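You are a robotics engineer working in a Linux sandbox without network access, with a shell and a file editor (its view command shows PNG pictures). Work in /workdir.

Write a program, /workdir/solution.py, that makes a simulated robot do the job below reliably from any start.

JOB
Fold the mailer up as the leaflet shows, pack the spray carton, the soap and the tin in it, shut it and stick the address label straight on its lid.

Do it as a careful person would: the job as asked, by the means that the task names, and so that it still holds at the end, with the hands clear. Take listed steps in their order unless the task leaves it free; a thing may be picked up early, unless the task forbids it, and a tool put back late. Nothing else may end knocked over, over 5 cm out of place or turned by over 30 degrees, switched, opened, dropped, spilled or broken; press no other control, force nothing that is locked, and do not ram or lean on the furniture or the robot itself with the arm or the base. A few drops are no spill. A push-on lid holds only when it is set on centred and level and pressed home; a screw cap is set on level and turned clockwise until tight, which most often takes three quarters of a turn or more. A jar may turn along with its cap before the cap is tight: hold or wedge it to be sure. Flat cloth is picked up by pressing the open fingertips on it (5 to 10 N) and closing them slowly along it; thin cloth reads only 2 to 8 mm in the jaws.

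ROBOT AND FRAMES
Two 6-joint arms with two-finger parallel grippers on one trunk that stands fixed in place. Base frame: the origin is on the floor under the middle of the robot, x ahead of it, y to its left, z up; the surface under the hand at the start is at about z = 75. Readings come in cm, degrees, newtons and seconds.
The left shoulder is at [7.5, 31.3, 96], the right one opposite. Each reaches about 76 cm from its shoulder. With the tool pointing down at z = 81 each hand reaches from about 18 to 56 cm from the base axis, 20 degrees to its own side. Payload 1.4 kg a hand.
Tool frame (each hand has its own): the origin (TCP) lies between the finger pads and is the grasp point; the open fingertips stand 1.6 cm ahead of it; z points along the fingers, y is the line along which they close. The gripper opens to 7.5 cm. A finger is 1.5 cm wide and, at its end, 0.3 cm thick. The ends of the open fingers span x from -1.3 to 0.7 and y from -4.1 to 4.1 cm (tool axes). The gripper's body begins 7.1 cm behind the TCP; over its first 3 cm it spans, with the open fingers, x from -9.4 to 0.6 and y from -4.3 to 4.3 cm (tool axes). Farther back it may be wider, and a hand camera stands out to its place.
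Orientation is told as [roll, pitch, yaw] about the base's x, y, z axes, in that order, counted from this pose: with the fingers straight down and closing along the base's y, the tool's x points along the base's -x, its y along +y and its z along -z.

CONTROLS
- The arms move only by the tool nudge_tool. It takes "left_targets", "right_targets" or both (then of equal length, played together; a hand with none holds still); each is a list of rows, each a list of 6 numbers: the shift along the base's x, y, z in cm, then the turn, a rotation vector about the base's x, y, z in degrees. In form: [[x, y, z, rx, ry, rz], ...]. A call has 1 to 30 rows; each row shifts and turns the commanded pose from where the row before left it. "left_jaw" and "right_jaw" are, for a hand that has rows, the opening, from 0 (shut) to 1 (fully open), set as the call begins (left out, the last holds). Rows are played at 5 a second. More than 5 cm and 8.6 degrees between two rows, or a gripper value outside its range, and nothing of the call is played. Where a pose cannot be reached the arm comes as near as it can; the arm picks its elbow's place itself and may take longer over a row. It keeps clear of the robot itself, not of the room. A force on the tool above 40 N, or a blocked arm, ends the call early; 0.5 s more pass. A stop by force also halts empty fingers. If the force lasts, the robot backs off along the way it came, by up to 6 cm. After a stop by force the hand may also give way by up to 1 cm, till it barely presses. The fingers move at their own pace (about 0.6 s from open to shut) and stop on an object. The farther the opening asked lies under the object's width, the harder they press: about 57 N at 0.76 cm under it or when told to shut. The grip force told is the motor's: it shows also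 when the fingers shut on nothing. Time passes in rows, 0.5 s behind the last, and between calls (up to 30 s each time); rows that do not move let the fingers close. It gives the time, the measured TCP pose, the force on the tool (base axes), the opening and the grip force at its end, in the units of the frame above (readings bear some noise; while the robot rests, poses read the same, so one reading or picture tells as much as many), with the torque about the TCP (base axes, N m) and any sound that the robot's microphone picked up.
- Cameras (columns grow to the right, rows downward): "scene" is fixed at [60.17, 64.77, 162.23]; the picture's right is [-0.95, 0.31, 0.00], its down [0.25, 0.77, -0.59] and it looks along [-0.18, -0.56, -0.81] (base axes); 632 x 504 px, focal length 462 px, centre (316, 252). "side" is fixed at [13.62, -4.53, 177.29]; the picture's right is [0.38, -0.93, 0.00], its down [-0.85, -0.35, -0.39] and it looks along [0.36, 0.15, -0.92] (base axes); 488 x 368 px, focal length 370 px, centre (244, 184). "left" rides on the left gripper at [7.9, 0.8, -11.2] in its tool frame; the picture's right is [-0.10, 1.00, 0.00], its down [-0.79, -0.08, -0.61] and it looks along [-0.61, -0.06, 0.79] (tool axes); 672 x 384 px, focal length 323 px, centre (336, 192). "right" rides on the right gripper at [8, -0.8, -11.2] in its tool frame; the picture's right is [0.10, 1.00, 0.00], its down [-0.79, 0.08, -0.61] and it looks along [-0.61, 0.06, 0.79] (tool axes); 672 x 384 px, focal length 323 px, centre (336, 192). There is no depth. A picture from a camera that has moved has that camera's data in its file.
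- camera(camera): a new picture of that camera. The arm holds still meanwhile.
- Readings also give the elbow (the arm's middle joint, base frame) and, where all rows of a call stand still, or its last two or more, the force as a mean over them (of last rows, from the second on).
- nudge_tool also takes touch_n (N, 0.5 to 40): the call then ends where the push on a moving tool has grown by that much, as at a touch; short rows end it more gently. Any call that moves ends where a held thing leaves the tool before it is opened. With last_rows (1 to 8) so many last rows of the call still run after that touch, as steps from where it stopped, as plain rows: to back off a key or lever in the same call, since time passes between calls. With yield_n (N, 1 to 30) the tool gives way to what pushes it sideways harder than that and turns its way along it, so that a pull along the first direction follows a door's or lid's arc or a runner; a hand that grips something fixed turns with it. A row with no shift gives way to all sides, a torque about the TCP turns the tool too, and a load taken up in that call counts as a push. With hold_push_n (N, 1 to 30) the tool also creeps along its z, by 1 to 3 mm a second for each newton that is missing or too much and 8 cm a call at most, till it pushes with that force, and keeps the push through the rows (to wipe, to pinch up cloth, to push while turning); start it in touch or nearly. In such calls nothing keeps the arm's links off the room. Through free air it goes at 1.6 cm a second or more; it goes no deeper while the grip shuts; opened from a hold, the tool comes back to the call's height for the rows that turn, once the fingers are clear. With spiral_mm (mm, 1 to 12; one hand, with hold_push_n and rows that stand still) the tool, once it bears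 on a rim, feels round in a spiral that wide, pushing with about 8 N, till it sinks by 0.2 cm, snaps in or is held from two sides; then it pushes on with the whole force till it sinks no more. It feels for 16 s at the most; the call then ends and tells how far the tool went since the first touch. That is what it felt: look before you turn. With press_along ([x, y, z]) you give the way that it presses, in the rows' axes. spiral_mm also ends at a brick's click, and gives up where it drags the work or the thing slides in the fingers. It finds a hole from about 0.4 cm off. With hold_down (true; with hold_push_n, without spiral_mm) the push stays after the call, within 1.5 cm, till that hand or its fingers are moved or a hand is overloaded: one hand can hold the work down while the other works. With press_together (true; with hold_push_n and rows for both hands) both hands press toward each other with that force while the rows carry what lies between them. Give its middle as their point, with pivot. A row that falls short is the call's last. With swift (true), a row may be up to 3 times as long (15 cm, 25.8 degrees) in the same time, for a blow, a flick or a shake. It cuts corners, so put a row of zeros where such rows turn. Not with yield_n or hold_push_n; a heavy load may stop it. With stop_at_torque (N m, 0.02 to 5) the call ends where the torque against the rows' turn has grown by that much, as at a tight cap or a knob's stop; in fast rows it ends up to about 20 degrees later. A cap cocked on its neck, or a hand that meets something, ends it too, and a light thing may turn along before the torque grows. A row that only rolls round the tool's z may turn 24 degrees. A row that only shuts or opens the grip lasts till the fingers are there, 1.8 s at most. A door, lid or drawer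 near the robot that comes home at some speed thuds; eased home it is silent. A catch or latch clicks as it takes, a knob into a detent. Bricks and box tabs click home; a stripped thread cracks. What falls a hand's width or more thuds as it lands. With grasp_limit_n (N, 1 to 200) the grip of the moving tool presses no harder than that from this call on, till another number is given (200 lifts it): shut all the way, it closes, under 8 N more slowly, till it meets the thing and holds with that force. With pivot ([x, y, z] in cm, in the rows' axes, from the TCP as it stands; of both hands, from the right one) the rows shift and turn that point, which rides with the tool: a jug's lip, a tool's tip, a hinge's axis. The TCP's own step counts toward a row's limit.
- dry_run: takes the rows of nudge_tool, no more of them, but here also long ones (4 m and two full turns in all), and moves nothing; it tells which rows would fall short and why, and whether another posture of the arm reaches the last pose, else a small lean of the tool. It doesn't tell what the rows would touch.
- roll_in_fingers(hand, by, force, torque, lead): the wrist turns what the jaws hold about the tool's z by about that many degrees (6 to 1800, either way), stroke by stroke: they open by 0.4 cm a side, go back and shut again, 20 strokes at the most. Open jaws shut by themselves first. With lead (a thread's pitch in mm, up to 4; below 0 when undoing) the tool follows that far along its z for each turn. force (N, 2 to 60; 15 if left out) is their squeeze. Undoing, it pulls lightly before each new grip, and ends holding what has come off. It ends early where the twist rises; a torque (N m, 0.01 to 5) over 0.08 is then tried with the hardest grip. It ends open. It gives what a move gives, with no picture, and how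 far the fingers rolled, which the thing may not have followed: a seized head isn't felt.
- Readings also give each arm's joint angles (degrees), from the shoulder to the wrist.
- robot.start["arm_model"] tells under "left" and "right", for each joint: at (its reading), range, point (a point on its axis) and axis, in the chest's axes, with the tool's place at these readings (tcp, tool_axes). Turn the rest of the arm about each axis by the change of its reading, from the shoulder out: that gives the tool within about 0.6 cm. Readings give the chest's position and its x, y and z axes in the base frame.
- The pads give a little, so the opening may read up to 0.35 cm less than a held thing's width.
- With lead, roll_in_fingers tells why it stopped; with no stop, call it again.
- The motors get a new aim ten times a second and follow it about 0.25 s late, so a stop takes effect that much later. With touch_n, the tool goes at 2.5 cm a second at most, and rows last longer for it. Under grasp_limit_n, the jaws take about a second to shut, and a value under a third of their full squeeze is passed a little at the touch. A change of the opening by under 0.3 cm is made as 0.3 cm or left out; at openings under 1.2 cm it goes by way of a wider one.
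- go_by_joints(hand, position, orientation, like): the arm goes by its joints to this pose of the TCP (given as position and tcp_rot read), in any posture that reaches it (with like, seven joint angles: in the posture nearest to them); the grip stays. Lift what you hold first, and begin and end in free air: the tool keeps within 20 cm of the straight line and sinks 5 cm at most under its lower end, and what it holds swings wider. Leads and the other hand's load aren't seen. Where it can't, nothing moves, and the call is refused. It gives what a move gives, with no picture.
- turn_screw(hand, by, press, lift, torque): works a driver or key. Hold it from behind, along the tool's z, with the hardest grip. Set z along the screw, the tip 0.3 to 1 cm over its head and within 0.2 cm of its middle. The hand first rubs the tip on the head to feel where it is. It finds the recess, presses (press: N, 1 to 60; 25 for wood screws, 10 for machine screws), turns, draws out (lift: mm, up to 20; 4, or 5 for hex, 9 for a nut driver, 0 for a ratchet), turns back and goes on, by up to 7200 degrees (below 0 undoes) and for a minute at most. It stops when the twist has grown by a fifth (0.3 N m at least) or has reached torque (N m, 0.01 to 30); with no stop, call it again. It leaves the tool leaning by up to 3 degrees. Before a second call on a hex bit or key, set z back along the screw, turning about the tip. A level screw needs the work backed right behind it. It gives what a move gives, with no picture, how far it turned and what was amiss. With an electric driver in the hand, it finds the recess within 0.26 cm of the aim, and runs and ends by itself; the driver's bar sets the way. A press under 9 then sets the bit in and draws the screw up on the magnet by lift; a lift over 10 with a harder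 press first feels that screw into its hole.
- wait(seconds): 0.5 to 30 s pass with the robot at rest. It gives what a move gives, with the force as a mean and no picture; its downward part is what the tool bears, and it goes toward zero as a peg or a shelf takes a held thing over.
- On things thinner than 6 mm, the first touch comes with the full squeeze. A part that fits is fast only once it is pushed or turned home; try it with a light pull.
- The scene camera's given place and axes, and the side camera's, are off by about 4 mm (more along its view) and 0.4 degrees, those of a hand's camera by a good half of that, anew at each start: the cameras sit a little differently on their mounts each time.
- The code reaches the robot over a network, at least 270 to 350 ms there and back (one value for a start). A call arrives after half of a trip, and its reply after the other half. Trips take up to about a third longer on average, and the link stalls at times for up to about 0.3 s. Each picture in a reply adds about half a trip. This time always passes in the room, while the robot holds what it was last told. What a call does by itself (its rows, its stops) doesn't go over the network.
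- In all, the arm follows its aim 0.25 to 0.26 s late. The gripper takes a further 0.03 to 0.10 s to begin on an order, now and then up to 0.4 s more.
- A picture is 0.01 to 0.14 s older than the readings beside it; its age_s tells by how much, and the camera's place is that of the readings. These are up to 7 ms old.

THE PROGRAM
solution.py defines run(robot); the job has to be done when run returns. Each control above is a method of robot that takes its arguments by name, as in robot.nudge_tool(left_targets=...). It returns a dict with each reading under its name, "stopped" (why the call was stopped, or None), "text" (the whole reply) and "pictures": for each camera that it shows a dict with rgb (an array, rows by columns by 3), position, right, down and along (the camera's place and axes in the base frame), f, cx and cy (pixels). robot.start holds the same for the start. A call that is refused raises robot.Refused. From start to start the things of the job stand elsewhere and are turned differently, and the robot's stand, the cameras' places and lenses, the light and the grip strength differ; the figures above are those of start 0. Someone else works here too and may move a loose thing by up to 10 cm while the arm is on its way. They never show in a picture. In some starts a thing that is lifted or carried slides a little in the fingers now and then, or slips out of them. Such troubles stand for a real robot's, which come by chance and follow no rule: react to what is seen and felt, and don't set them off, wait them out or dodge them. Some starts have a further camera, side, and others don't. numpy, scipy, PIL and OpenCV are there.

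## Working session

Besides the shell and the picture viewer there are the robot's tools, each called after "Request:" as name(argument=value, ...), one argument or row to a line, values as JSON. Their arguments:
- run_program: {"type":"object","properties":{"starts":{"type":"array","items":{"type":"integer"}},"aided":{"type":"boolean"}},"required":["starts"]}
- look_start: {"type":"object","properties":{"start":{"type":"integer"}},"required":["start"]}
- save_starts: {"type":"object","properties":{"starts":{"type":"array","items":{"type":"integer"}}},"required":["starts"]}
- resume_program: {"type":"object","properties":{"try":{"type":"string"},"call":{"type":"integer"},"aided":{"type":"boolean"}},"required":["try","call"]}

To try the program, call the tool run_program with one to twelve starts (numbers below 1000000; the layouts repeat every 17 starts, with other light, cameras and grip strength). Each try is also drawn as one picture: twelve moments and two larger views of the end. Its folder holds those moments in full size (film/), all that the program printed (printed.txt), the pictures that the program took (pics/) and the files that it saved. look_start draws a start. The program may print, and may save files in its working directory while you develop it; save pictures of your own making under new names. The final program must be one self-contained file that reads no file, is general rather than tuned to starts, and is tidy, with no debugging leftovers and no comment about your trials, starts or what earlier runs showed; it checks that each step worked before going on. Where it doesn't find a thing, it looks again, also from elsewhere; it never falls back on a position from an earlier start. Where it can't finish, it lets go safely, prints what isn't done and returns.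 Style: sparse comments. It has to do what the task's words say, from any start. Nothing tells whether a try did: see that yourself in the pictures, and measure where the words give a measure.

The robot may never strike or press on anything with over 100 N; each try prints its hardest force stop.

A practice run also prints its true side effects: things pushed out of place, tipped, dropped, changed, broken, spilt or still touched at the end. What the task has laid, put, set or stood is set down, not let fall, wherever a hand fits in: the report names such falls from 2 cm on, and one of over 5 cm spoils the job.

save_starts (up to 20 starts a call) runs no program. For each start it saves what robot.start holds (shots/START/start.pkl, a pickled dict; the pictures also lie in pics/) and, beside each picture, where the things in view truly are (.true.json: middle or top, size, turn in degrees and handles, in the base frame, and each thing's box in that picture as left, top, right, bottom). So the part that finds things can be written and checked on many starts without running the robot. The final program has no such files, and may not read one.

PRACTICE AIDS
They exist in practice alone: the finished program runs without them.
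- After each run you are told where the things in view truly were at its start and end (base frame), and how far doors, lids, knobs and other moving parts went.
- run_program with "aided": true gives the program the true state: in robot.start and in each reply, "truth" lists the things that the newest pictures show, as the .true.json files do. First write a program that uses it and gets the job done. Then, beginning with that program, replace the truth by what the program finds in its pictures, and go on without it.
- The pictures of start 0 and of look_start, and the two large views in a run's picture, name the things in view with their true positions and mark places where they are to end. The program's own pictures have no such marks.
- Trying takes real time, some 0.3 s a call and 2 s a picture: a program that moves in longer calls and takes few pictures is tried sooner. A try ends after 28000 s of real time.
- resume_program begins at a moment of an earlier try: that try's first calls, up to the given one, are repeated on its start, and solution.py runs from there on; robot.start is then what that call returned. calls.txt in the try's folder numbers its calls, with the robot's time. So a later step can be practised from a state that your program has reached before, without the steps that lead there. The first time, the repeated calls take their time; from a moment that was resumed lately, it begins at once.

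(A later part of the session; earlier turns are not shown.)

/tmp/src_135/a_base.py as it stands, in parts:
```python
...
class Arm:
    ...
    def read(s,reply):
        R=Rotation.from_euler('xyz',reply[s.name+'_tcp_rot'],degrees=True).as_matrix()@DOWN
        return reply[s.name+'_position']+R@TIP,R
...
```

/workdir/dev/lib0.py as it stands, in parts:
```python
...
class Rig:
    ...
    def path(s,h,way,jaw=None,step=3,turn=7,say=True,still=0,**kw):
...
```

View /workdir/runs/135_start361/film.png

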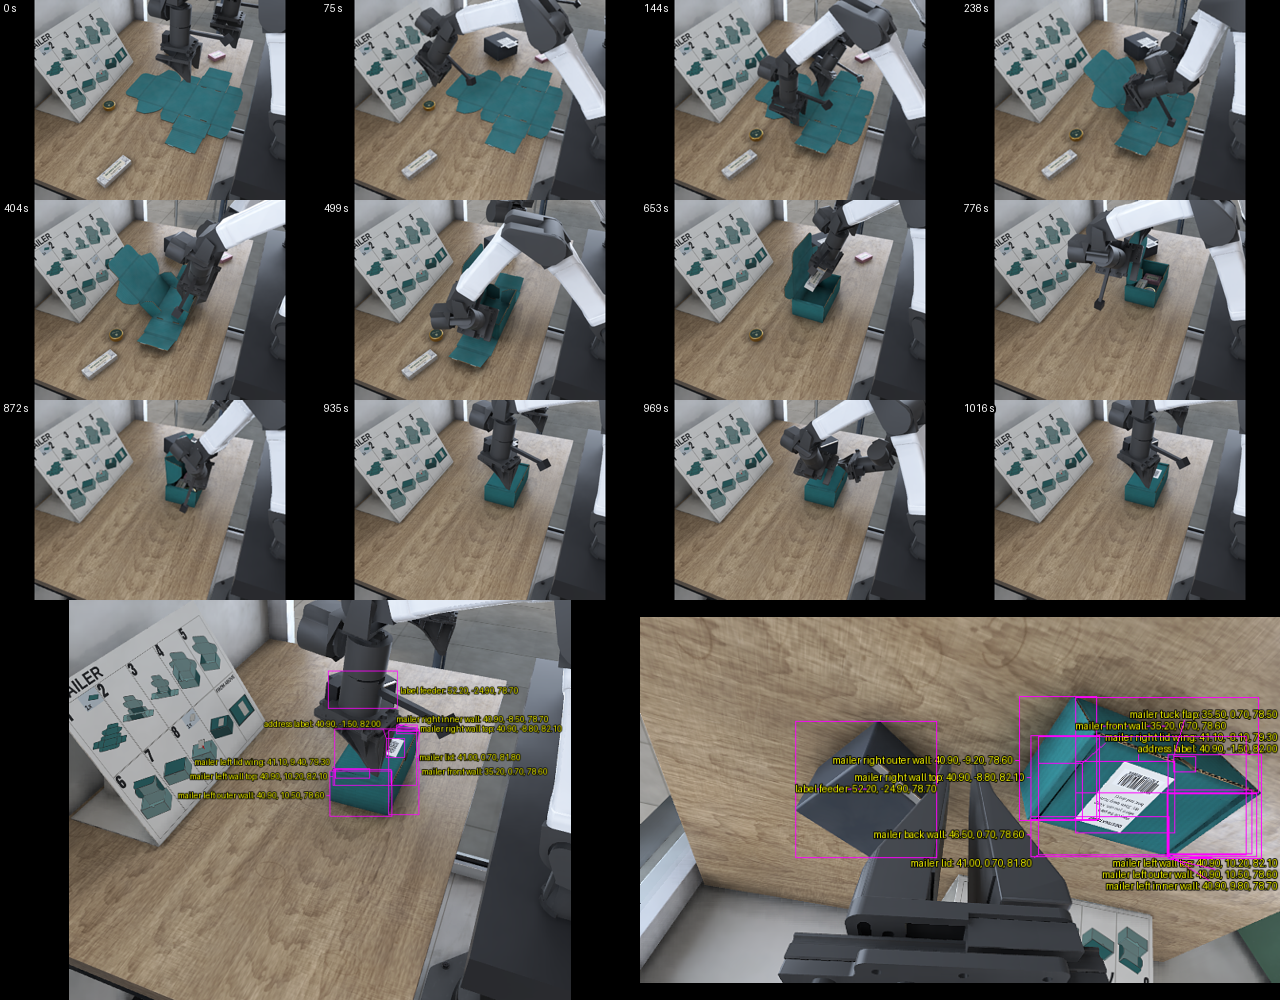

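```bash
cd /workdir; cat > /tmp/m12.py <<'E'
import glob,cv2,numpy as np,json,sys,os
run=sys.argv[1]; A=[];B=[]
def crop(f,P,r,size=300):
    j=json.load(open(f[:-3]+'json')); im=cv2.imread(f); R=np.array([j['right'],j['down'],j['along']]); d=R@(np.array(P)-j['position'])
    c=np.array([j['cx'],j['cy']])+j['f']*d[:2]/d[2]; s=j['f']*r/d[2]
    M=np.array([[size/2/s,0,size/2-c[0]*size/2/s],[0,size/2/s,size/2-c[1]*size/2/s]]); return cv2.warpAffine(im,M,(size,size),flags=cv2.INTER_CUBIC)
for d in sorted(glob.glob(f'runs/{run}_*')):
    fs=sorted(glob.glob(d+'/pics/*.png'),key=lambda f:int(os.path.basename(f).split('_')[0])); n=len(fs); best=(-1,)
    for f in fs[int(.62*n):int(.9*n)]:
        if 'scene' in f or 'side' in f: continue
        im=cv2.imread(f)[...,::-1].astype('f4'); m=im.mean(-1)+10
        teal=((im[...,1:].min(-1)-im[...,0])/(im[...,1:].max(-1)+10)>.25).astype('u1'); teal=cv2.morphologyEx(teal,cv2.MORPH_OPEN,np.ones((5,5),'u1'))
        if teal.sum()<3000: continue
        hull=np.zeros_like(teal); cv2.fillConvexPoly(hull,cv2.convexHull(cv2.findNonZero(teal)),1)
        pink=(((im[...,::2].mean(-1)-im[...,1])/m>.08)&(hull>0)); gold=((im[...,0]-im[...,2])/m>.75)&(hull>0)
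        sc=min(pink.sum(),4*gold.sum())
        if sc>best[0]: best=(sc,f)
    im=cv2.resize(cv2.imread(best[1]),(448,256)); im=np.uint8(255*(im/255)**.7); cv2.putText(im,d[-3:]+' '+os.path.basename(best[1]),(5,20),0,.6,(0,255,255),2); A.append(im)
    f=[f for f in fs if 'right' in f][-1]; im=cv2.resize(cv2.imread(f),(448,256)); cv2.putText(im,d[-3:],(5,20),0,.6,(0,255,255),2); B.append(im)
for L,o in((A,'/tmp/a.png'),(B,'/tmp/b.png')):
    L+=[0*L[0]]*(-len(L)%4); cv2.imwrite(o,np.vstack([np.hstack(L[i:i+4]) for i in range(0,len(L),4)]))
E
python3 /tmp/m12.py 135
```

```text
(no output)
```

View /tmp/a.png

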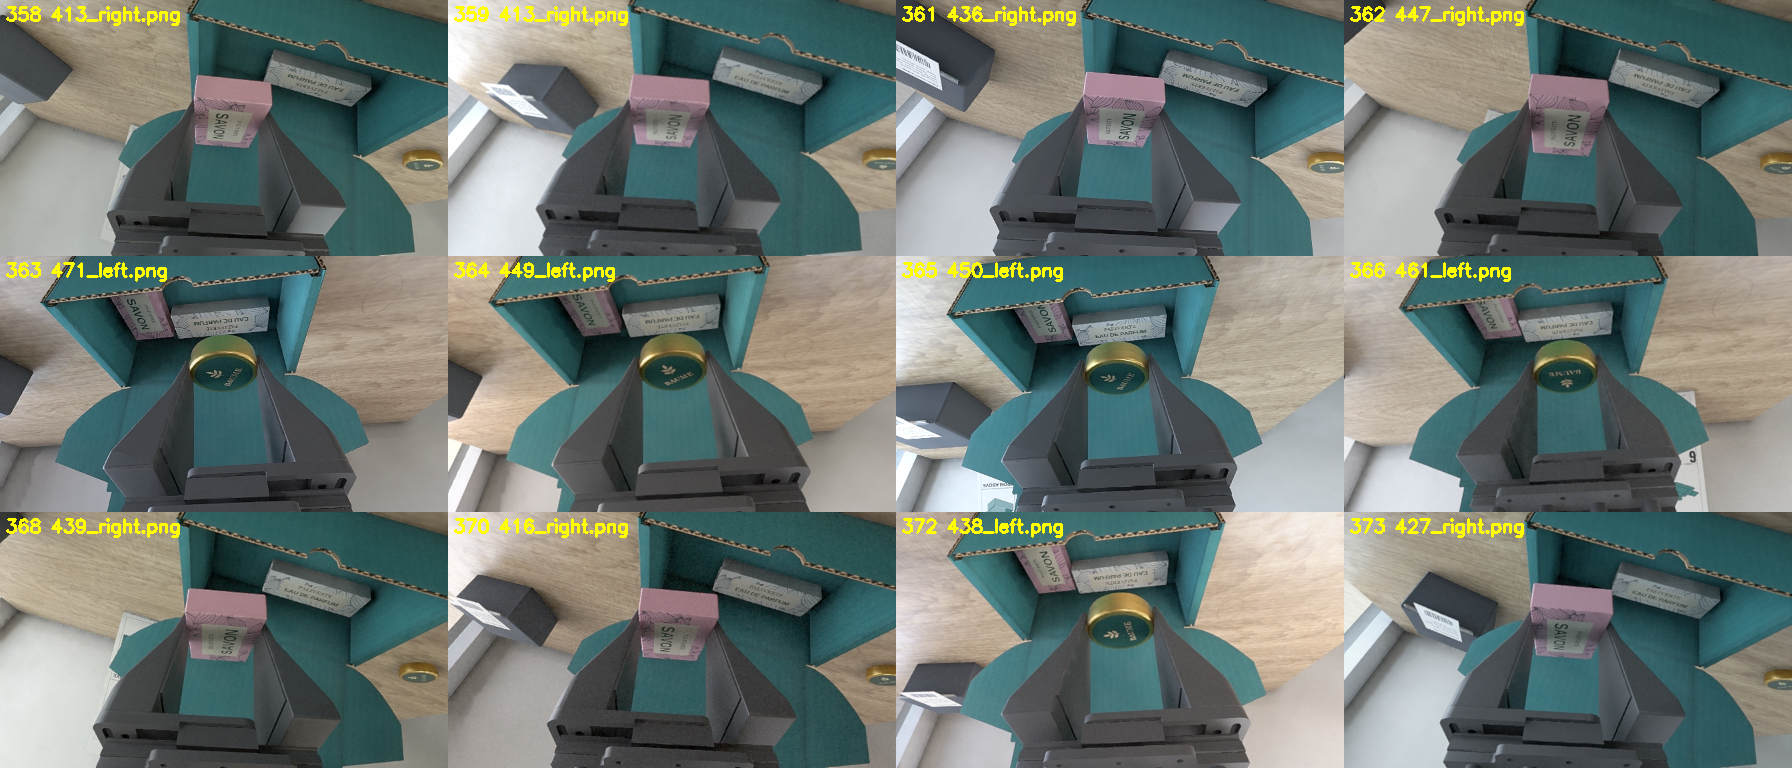

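View /tmp/b.png

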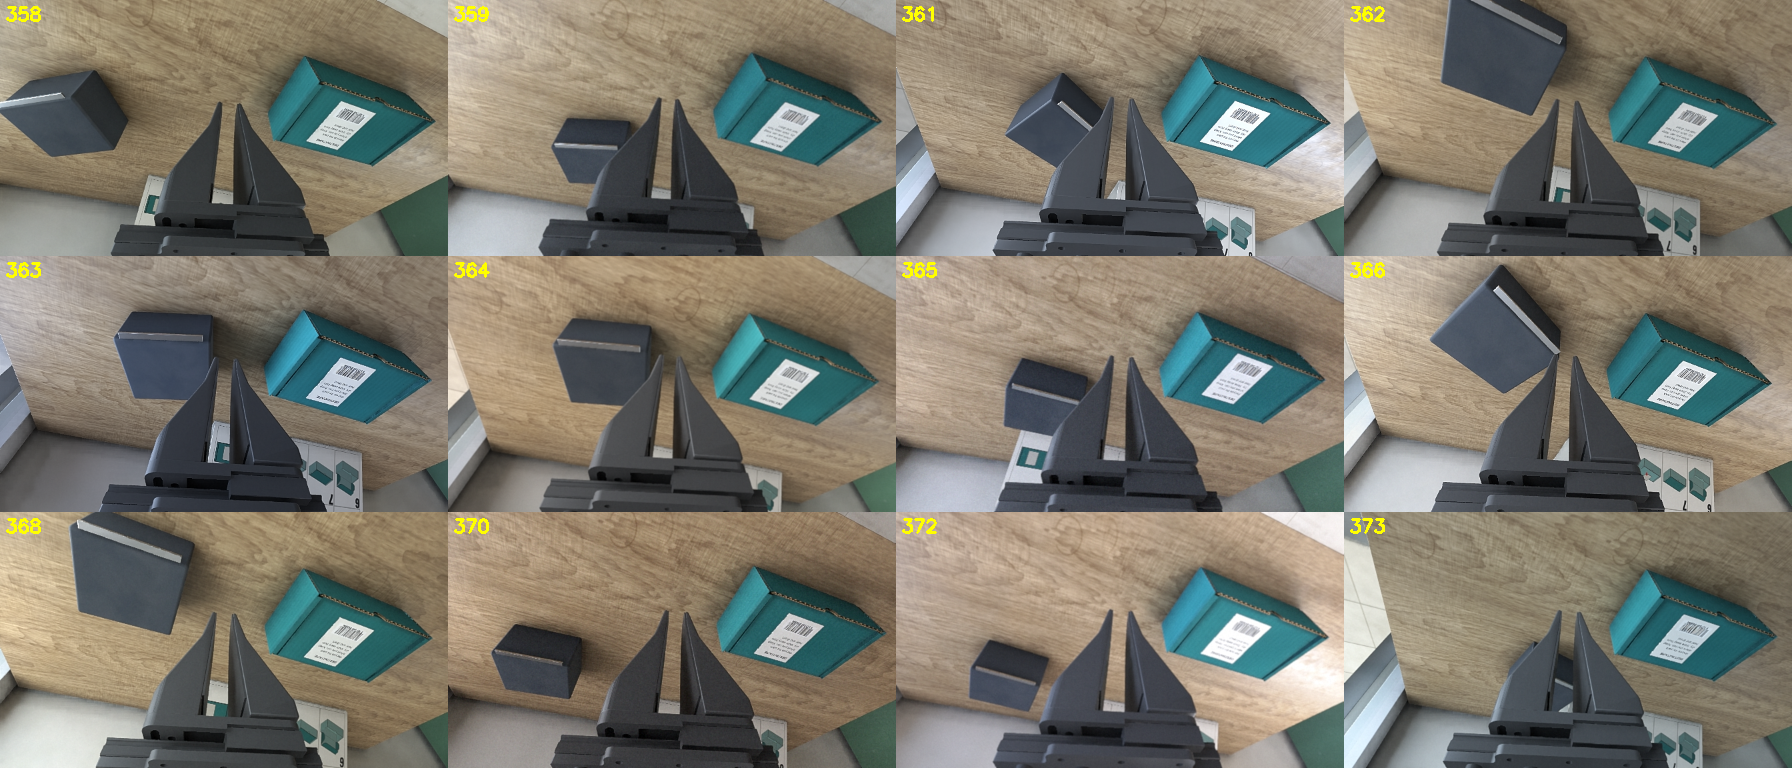

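```bash
cd /workdir; cat > /tmp/m13.py <<'E'
import glob,cv2,numpy as np,json,sys,os
exec(open('/tmp/m12.py').read().split('for d in')[0])
for d in sorted(glob.glob(f'runs/{run}_*')):
    fs=sorted(glob.glob(d+'/pics/*.png'),key=lambda f:int(os.path.basename(f).split('_')[0])); n=len(fs); k=None
    for i,f in enumerate(fs):
        if 'left' not in f or i<.6*n: continue
        im=cv2.imread(f)[110:220,280:400,::-1].astype('f4'); gold=((im[...,0]-im[...,2])/(im.mean(-1)+10)>.7)
        if gold.sum()>500: k=i
    later=fs[k+1:]; sc=[f for f in later if 'scene' in f]
    ims=[crop(f,(41,2,77),15,224) for f in sc[:2]]
    hs=[f for f in later if 'left' in f][:2]; ims+=[cv2.resize(cv2.imread(f),(392,224)) for f in hs[:1]]
    im=np.uint8(255*(np.hstack(ims)/255)**.65); cv2.putText(im,d[-3:],(5,20),0,.6,(0,255,255),2); A.append(im)
A+=[0*A[0]]*(len(A)%2); cv2.imwrite('/tmp/a.png',np.vstack([np.hstack(A[i:i+2]) for i in range(0,len(A),2)]))
E
python3 /tmp/m13.py 135
```

```text
Traceback (most recent call last):
  File "/tmp/m13.py", line 9, in <module>
    later=fs[k+1:]; sc=[f for f in later if 'scene' in f]
             ~^~
TypeError: unsupported operand type(s) for +: 'NoneType' and 'int'
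```

View /tmp/a.png

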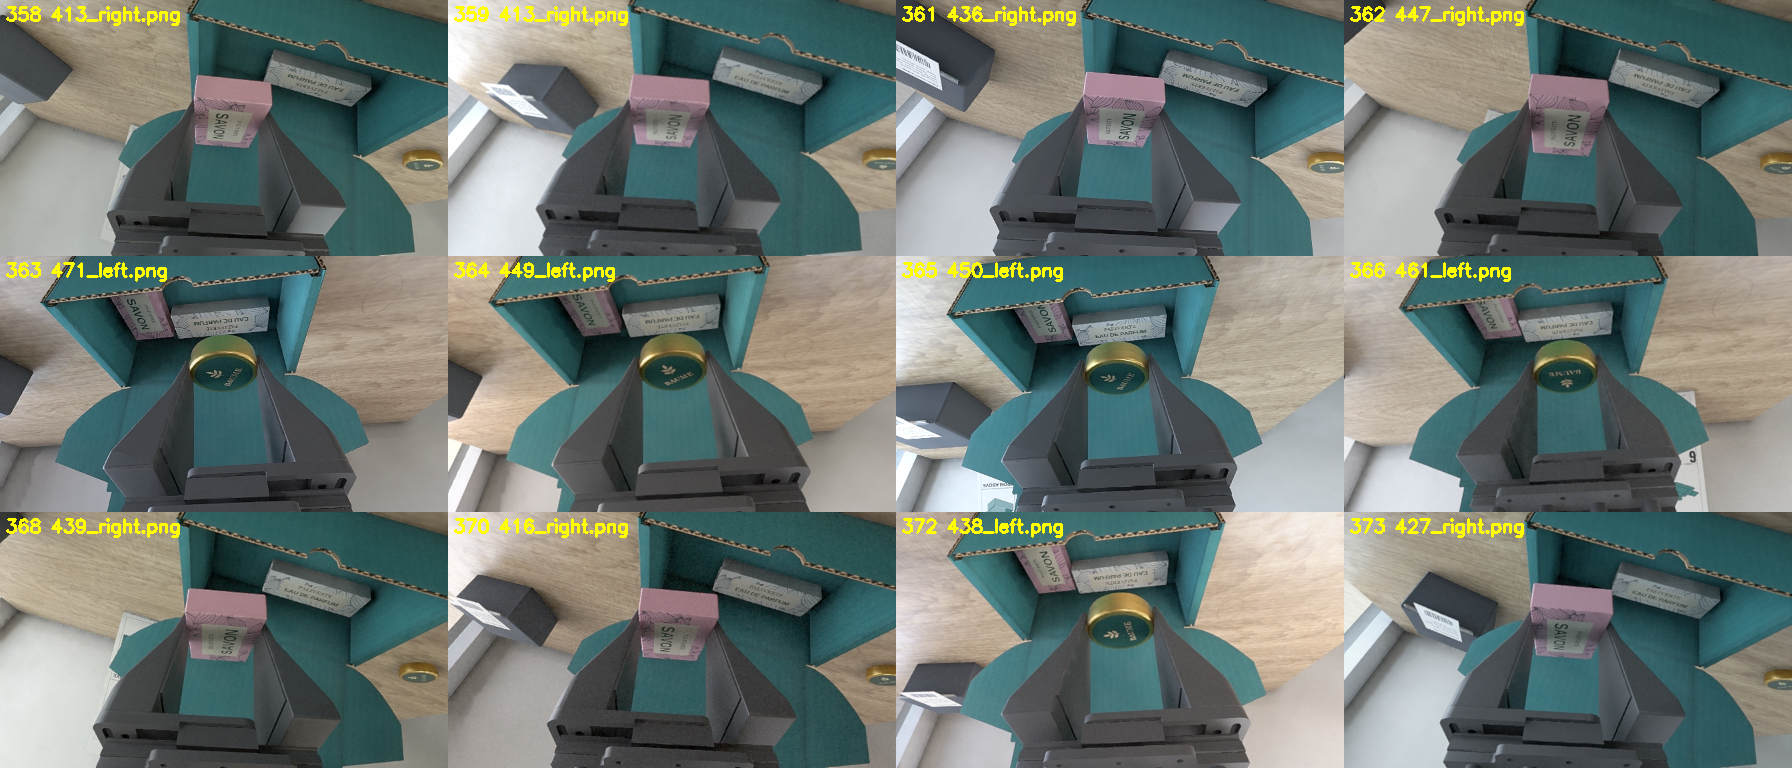

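```bash
cd /workdir; sed -i 's/i<.6\*n/i<.5*n/; s/>\.7)/>.6)/; s/gold.sum()>500: k=i/gold.sum()>400 and json.load(open(f[:-3]+"json"))["position"][1]<25: k=i/' /tmp/m13.py; sed -i 's/    later=fs/    print(d,k and fs[k][-14:])\n    later=fs/' /tmp/m13.py; rm /tmp/a.png; python3 /tmp/m13.py 135
```

```text
runs/135_start358 s/430_left.png
runs/135_start359 s/430_left.png
runs/135_start361 s/453_left.png
runs/135_start362 s/464_left.png
runs/135_start363 s/471_left.png
runs/135_start364 s/449_left.png
runs/135_start365 s/450_left.png
runs/135_start366 s/461_left.png
runs/135_start368 s/456_left.png
runs/135_start370 s/433_left.png
runs/135_start372 s/438_left.png
runs/135_start373 s/444_left.png
```

View /tmp/a.png

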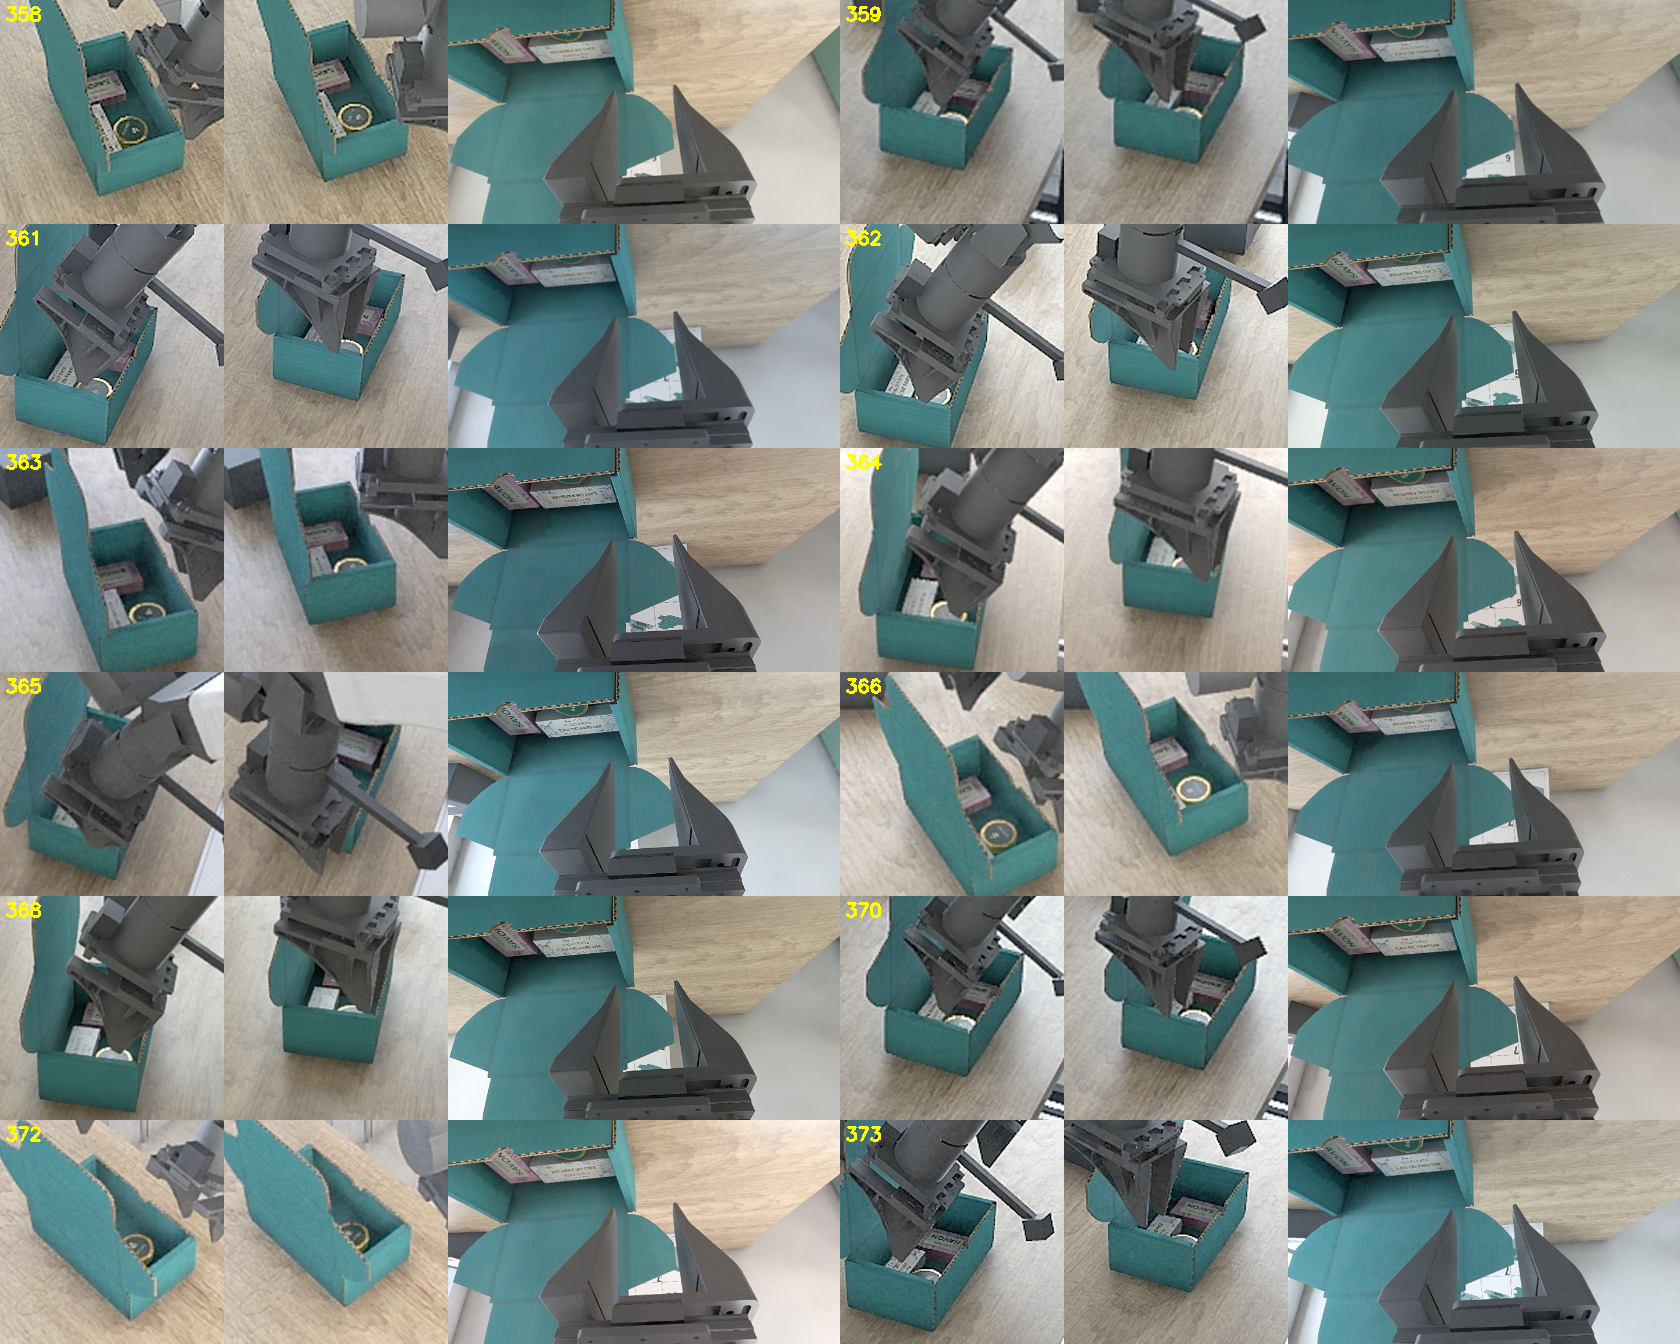

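```bash
cd /workdir; cmp solution.py /tmp/sol_135.py && echo same; head -50 solution.py; echo ...; grep -n '#' solution.py | head -30; grep -nE 'open\(|pickle|truth|imwrite|print\(|/tmp|/workdir' solution.py; awk 'length>120' solution.py | wc -l; tail -22 solution.py
```

```text
same
"""Fold a mailer, pack three things in it, shut it and stick the address label on.

Lengths are in cm, angles in degrees, forces in N. Moves are given in the mailer's frame:
u away from the robot, v to the left, z up from the table. A side is 1 (left) or -1 (right).
"""
import contextlib
import copy
import re
import cv2
import numpy as np
from scipy.spatial.transform import Rotation

TABLE = 75.0
X, Y, Z = np.eye(3)
ZERO = np.zeros(3)
SIDES = 1, -1
HAND = {1: 'left', -1: 'right'}
DOWN = np.diag([-1.0, 1, -1])
TIP = np.array([0.1, 0, 1.6])
JOINTS = [0, 1, 3, 4, 5, 6]
STIFFNESS = np.array([75, 80, 80, 13, 10.5, 10])
PLAY = np.array([0.22, 0.03, 0.08, 0.05, 0.05, 0])


class Failed(Exception):
    """A step did not work."""


def vec(*a):
    return np.array(a, float)


def norm(v):
    return float(np.linalg.norm(v))


def unit(v):
    return np.asarray(v, float) / (norm(v) + 1e-09)


def sind(a):
    return np.sin(np.radians(a))


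def cosd(a):
    return np.cos(np.radians(a))


def heading(v):
    return float(np.degrees(np.arctan2(v[1], v[0])))
...
1121:# What the work sweeps through, as (least u, greatest u, greatest |v|), at the height of the goods and of the feeder.
1774:# For each of the goods: where the hand lets go, its turn then, its lean, and how far behind the middle it grips.
2165:        print('The mailer is folded, packed, shut and labelled.')
2167:        print(f"Stopped: {trouble}. Not done: {', '.join(name for name, _ in parts)}.")
0
                 [(self.insist, self.bar_walls), (self.roll_wall, -1), (self.seat_wall, -1), (self.unbar,),
                  (self.roll_wall, 1), (self.seat_wall, 1), (self.leave_walls,)]),
                *[(f'packing the {kind.name}', [(self.pack, kind)]) for kind in GOODS],
                ('shutting the lid',
                 [(self.place_box, SHUTTING), (self.insist, self.fold_wings), (self.insist, self.crease_tuck),
                  (self.insist, self.shut)]),
                ('sticking the label on', [(self.take_label,), (self.stick_label,)])]


def run(robot):
    job = Job(robot)
    parts = job.steps()
    try:
        while parts:
            for step, *arguments in parts[0][1]:
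                step(*arguments)
            parts.pop(0)
        print('The mailer is folded, packed, shut and labelled.')
    except Exception as trouble:
        print(f"Stopped: {trouble}. Not done: {', '.join(name for name, _ in parts)}.")
            job.let_go()
```

Request:
run_program(
  starts=[374,377,384,386,388,391,394,400,401,402,403,405],
)

```text
start 374: the program ran to its end; ended at 965 s after 563 calls; force stops 0; side effects: none; picture: runs/136_start374/film.png
truly, at the start (base frame, cm): mailer middle [40.9, 7.9, 75.1], turned -83.0 degrees; spray carton middle [49.9, 41.5, 75.9], turned 58.0 degrees; mailer inside top [41.3, 7.9, 75.3], turned -83.0 degrees; soap middle [39.6, -22.9, 75.8], turned -104.0 degrees; tin middle [52.5, 30.7, 75.8], turned 67.0 degrees; address label middle [61.0, -28.2, 82.5], turned -57.0 degrees; mailer right front ear middle [33.5, -5.2, 75.1], turned to -0.0 degrees (shut 90.0, open 0.0); mailer front wall middle [31.9, 6.7, 75.1], turned to 0.0 degrees (shut 90.0, open 0.0); mailer right outer wall middle [42.5, -5.3, 75.1], turned to -0.0 degrees (shut 90.0, open 0.0); mailer right wall top middle [43.0, -9.1, 75.1], turned to 0.0 degrees (shut 90.0, open 0.0); mailer right inner wall middle [43.5, -12.8, 75.1], turned to 0.0 degrees (shut 90.0, open 0.0); mailer left front ear middle [30.5, 18.7, 75.1], turned to -0.0 degrees (shut 90.0, open 0.0); mailer left inner wall middle [38.2, 28.5, 75.1], turned to 0.0 degrees (shut 90.0, open 0.0); mailer right back ear middle [51.3, -2.9, 75.1], turned to 0.0 degrees (shut 90.0, open 0.0); mailer back wall middle [49.9, 9.0, 75.1], turned to -0.0 degrees (shut 90.0, open 0.0); mailer left wall top middle [38.7, 24.8, 75.1], turned to 0.0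 degrees (shut 90.0, open 0.0)
truly, at the end (base frame, cm): address label middle [40.8, -0.7, 82.0], turned -91.0 degrees; mailer right wall top middle [40.6, -8.2, 82.1], turned to 86.8 degrees (shut 90.0, open 0.0); mailer left wall top middle [41.0, 10.8, 82.1], turned to 88.3 degrees (shut 90.0, open 0.0); mailer right outer wall middle [40.5, -8.6, 78.6], turned to 89.6 degrees (shut 90.0, open 0.0); mailer left front ear middle [37.8, 10.8, 78.5], turned to 89.6 degrees (shut 90.0, open 0.0); mailer right lid wing middle [40.7, -7.4, 79.3], turned to 89.7 degrees (shut 90.0, open 0.0); mailer right inner wall middle [40.6, -7.9, 78.7], turned to 92.6 degrees (shut 90.0, open 0.0); mailer left outer wall middle [41.0, 11.1, 78.6], turned to 89.6 degrees (shut 90.0, open 0.0); mailer left lid wing middle [41.1, 10.0, 79.3], turned to 89.5 degrees (shut 90.0, open 0.0); mailer left inner wall middle [41.0, 10.4, 78.7], turned to 91.1 degrees (shut 90.0, open 0.0); mailer lid middle [40.8, 1.3, 81.8], turned to 91.4 degrees (shut 90.0, open 0.0); mailer front wall middle [35.1, 1.4, 78.6], turned to 89.4 degrees (shut 90.0, open 0.0); mailer tuck flap middle [35.4, 1.4, 78.5], turned to 88.2 degrees (shut 90.0, open 0.0); mailer back wall middle [46.4, 1.1, 78.6], turned to 91.0 degrees (shut 90.0, open 0.0); label feeder middle [64.6, -25.8, 78.7], turned -57.0 degrees
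truly, parts that move: mailer right front ear turns from 90 (shut) to 0 (open) degrees: -0 at the start, -1.7 to 172 on the way, 89.5 at the end; mailer front wall turns from 90 (shut) to 0 (open) degrees: 0 at the start, 0 to 135.1 on the way, 89.4 at the end; mailer right outer wall turns from 90 (shut) to 0 (open) degrees: -0 at the start, -0.1 to 90.4 on the way, 89.6 at the end; mailer right wall top turns from 90 (shut) to 0 (open) degrees: 0 at the start, 0 to 96.2 on the way, 86.8 at the end; mailer right inner wall turns from 90 (shut) to 0 (open) degrees: 0 at the start, 0 to 108.9 on the way, 92.6 at the end; mailer left front ear turns from 90 (shut) to 0 (open) degrees: -0 at the start, -1.4 to 172 on the way, 89.6 at the end; mailer left inner wall turns from 90 (shut) to 0 (open) degrees: 0 at the start, 0 to 107.9 on the way, 91.1 at the end; mailer right back ear turns from 90 (shut) to 0 (open) degrees: 0 at the start, 0 to 172 on the way, 89.5 at the end
The mailer is folded, packed, shut and labelled.

start 377: the program ran to its end; ended at 1053 s after 584 calls; force stops 0; side effects: none; picture: runs/136_start377/film.png
truly, at the start (base frame, cm): mailer middle [40.2, 9.2, 75.1], turned -89.0 degrees; spray carton middle [42.0, 47.9, 75.9], turned -150.0 degrees; mailer inside top [40.6, 9.3, 75.3], turned -89.0 degrees; soap middle [31.4, -19.2, 75.8], turned 57.0 degrees; tin middle [29.3, 31.5, 75.8], turned 24.0 degrees; address label middle [54.8, -23.6, 82.5], turned -67.0 degrees; mailer left front ear middle [30.9, 21.1, 75.1], turned to -0.0 degrees (shut 90.0, open 0.0); mailer right front ear middle [31.5, -3.0, 75.1], turned to -0.0 degrees (shut 90.0, open 0.0); mailer left wall top middle [39.8, 26.3, 75.1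], turned to 0.0 degrees (shut 90.0, open 0.0); mailer left outer wall middle [39.9, 22.5, 75.1], turned to -0.0 degrees (shut 90.0, open 0.0); mailer left inner wall middle [39.7, 30.1, 75.1], turned to 0.0 degrees (shut 90.0, open 0.0); mailer right outer wall middle [40.5, -4.0, 75.1], turned to -0.0 degrees (shut 90.0, open 0.0); mailer front wall middle [31.1, 9.0, 75.1], turned to 0.0 degrees (shut 90.0, open 0.0); mailer right wall top middle [40.6, -7.8, 75.1], turned to 0.0 degrees (shut 90.0, open 0.0); mailer right inner wall middle [40.6, -11.6, 75.1], turned to 0.0 degrees (shut 90.0, open 0.0); mailer left back ear middle [48.9, 21.5, 75.1], turned to 0.0 degrees (shut 90.0, open 0.0)
truly, at the end (base frame, cm): address label middle [41.1, -0.6, 82.0], turned -91.0 degrees; mailer left wall top middle [40.8, 11.1, 82.1], turned to 88.3 degrees (shut 90.0, open 0.0); mailer right wall top middle [40.6, -7.9, 82.1], turned to 88.3 degrees (shut 90.0, open 0.0); mailer left front ear middle [37.7, 11.1, 78.5], turned to 89.5 degrees (shut 90.0, open 0.0); mailer right front ear middle [37.5, -7.9, 78.5], turned to 89.5 degrees (shut 90.0, open 0.0); mailer left outer wall middle [40.8, 11.4, 78.6], turned to 89.6 degrees (shut 90.0, open 0.0); mailer left lid wing middle [41.0, 10.3, 79.3], turned to 89.3 degrees (shut 90.0, open 0.0); mailer right outer wall middle [40.6, -8.3, 78.6], turned to 89.6 degrees (shut 90.0, open 0.0); mailer left inner wall middle [40.8, 10.7, 78.7], turned to 91.1 degrees (shut 90.0, open 0.0); mailer right lid wing middle [40.8, -7.2, 79.3], turned to 89.2 degrees (shut 90.0, open 0.0); mailer right inner wall middle [40.6, -7.6, 78.7], turned to 91.1 degrees (shut 90.0, open 0.0); mailer lid middle [40.8, 1.6, 81.8], turned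 to 91.4 degrees (shut 90.0, open 0.0); mailer front wall middle [35.1, 1.6, 78.6], turned to 89.4 degrees (shut 90.0, open 0.0); mailer tuck flap middle [35.4, 1.6, 78.5], turned to 88.2 degrees (shut 90.0, open 0.0); label feeder middle [58.7, -21.9, 78.7], turned -67.0 degrees; mailer back wall middle [46.3, 1.5, 78.6], turned to 91.0 degrees (shut 90.0, open 0.0)
truly, parts that move: mailer left front ear turns from 90 (shut) to 0 (open) degrees: -0 at the start, -1.6 to 172 on the way, 89.5 at the end; mailer right front ear turns from 90 (shut) to 0 (open) degrees: -0 at the start, -1.6 to 172 on the way, 89.5 at the end; mailer left wall top turns from 90 (shut) to 0 (open) degrees: 0 at the start, 0 to 97.6 on the way, 88.3 at the end; mailer left outer wall turns from 90 (shut) to 0 (open) degrees: -0 at the start, -0.3 to 90.4 on the way, 89.6 at the end; mailer left inner wall turns from 90 (shut) to 0 (open) degrees: 0 at the start, 0 to 107.3 on the way, 91.1 at the end; mailer right outer wall turns from 90 (shut) to 0 (open) degrees: -0 at the start, -0 to 90.4 on the way, 89.6 at the end; mailer front wall turns from 90 (shut) to 0 (open) degrees: 0 at the start, 0 to 135.3 on the way, 89.4 at the end; mailer right wall top turns from 90 (shut) to 0 (open) degrees: 0 at the start, 0 to 91.1 on the way, 88.3 at the end
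The mailer is folded, packed, shut and labelled.

start 384: the program ran to its end; ended at 1111 s after 599 calls; force stops 1, the hardest at 40 N; side effects: none; picture: runs/136_start384/film.png
truly, at the start (base frame, cm): mailer middle [29.0, 2.5, 75.1], turned -112.0 degrees; spray carton middle [53.5, 31.6, 75.9], turned 167.0 degrees; mailer inside top [29.3, 2.4, 75.3], turned -112.0 degrees; soap middle [21.7, -29.3, 75.8], turned 73.0 degrees; tin middle [26.9, 31.8, 75.8], turned 62.0 degrees; address label middle [36.8, -28.7, 82.5], turned -71.0 degrees; mailer right back ear middle [32.7, -12.0, 75.1], turned to 0.0 degrees (shut 90.0, open 0.0); mailer right outer wall middle [23.9, -9.8, 75.1], turned to -0.0 degrees (shut 90.0, open 0.0); mailer right wall top middle [22.5, -13.3, 75.1], turned to 0.0 degrees (shut 90.0, open 0.0); mailer right inner wall middle [21.1, -16.7, 75.1], turned to 0.0 degrees (shut 90.0, open 0.0); mailer right lid wing middle [41.4, -14.7, 75.1], turned to 0.0 degrees (shut 90.0, open 0.0); mailer left outer wall middle [34.0, 14.8, 75.1], turned to -0.0 degrees (shut 90.0, open 0.0); mailer left front ear middle [25.2, 17.0, 75.1], turned to -0.0 degrees (shut 90.0, open 0.0); mailer left wall top middle [35.4, 18.3, 75.1], turned to 0.0 degrees (shut 90.0, open 0.0); label feeder middle [40.8, -27.3, 78.7], turned -71.0 degrees; mailer left inner wall middle [36.8, 21.8, 75.1], turned to 0.0 degrees (shut 90.0, open 0.0)
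truly, at the end (base frame, cm): address label middle [41.5, -0.5, 82.0], turned -91.0 degrees; label feeder middle [40.8, -27.3, 78.7], turned -71.0 degrees; mailer right wall top middle [41.2, -8.3, 82.1], turned to 88.2 degrees (shut 90.0, open 0.0); mailer left wall top middle [41.3, 10.7, 82.1], turned to 87.4 degrees (shut 90.0, open 0.0); mailer right front ear middle [38.1, -8.3, 78.5], turned to 89.5 degrees (shut 90.0, open 0.0); mailer right outer wall middle [41.2, -8.7, 78.6], turned to 89.6 degrees (shut 90.0, open 0.0); mailer right lid wing middle [41.4, -7.6, 79.3], turned to 89.2 degrees (shut 90.0, open 0.0); mailer left outer wall middle [41.3, 11.0, 78.6], turned to 89.6 degrees (shut 90.0, open 0.0); mailer right inner wall middle [41.2, -8.0, 78.7], turned to 91.2 degrees (shut 90.0, open 0.0); mailer left lid wing middle [41.4, 9.9, 79.3], turned to 89.2 degrees (shut 90.0, open 0.0); mailer left inner wall middle [41.3, 10.3, 78.7], turned to 92.0 degrees (shut 90.0, open 0.0); mailer lid middle [41.3, 1.2, 81.8], turned to 91.5 degrees (shut 90.0, open 0.0); mailer front wall middle [35.6, 1.2, 78.6], turned to 89.4 degrees (shut 90.0, open 0.0); mailer tuck flap middle [35.9, 1.2, 78.5], turned to 88.2 degrees (shut 90.0, open 0.0); mailer back wall middle [46.8, 1.2, 78.6], turned to 90.9 degrees (shut 90.0, open 0.0); mailer leaflet middle [74.9, 14.1, 88.3], turned -89.0 degrees
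truly, parts that move: mailer right back ear turns from 90 (shut) to 0 (open) degrees: 0 at the start, -0.1 to 172 on the way, 89.5 at the end; mailer right outer wall turns from 90 (shut) to 0 (open) degrees: -0 at the start, -0 to 90.4 on the way, 89.6 at the end; mailer right wall top turns from 90 (shut) to 0 (open) degrees: 0 at the start, 0 to 99 on the way, 88.2 at the end; mailer right inner wall turns from 90 (shut) to 0 (open) degrees: 0 at the start, 0 to 107.8 on the way, 91.2 at the end; mailer right lid wing turns from 90 (shut) to 0 (open) degrees: 0 at the start, 0 to 164.5 on the way, 89.2 at the end; mailer left outer wall turns from 90 (shut) to 0 (open) degrees: -0 at the start, -0 to 90.5 on the way, 89.6 at the end; mailer left front ear turns from 90 (shut) to 0 (open) degrees: -0 at the start, -1.4 to 172 on the way, 89.6 at the end; mailer left wall top turns from 90 (shut) to 0 (open) degrees: 0 at the start, 0 to 96.1 on the way, 87.4 at the end
The mailer is folded, packed, shut and labelled.

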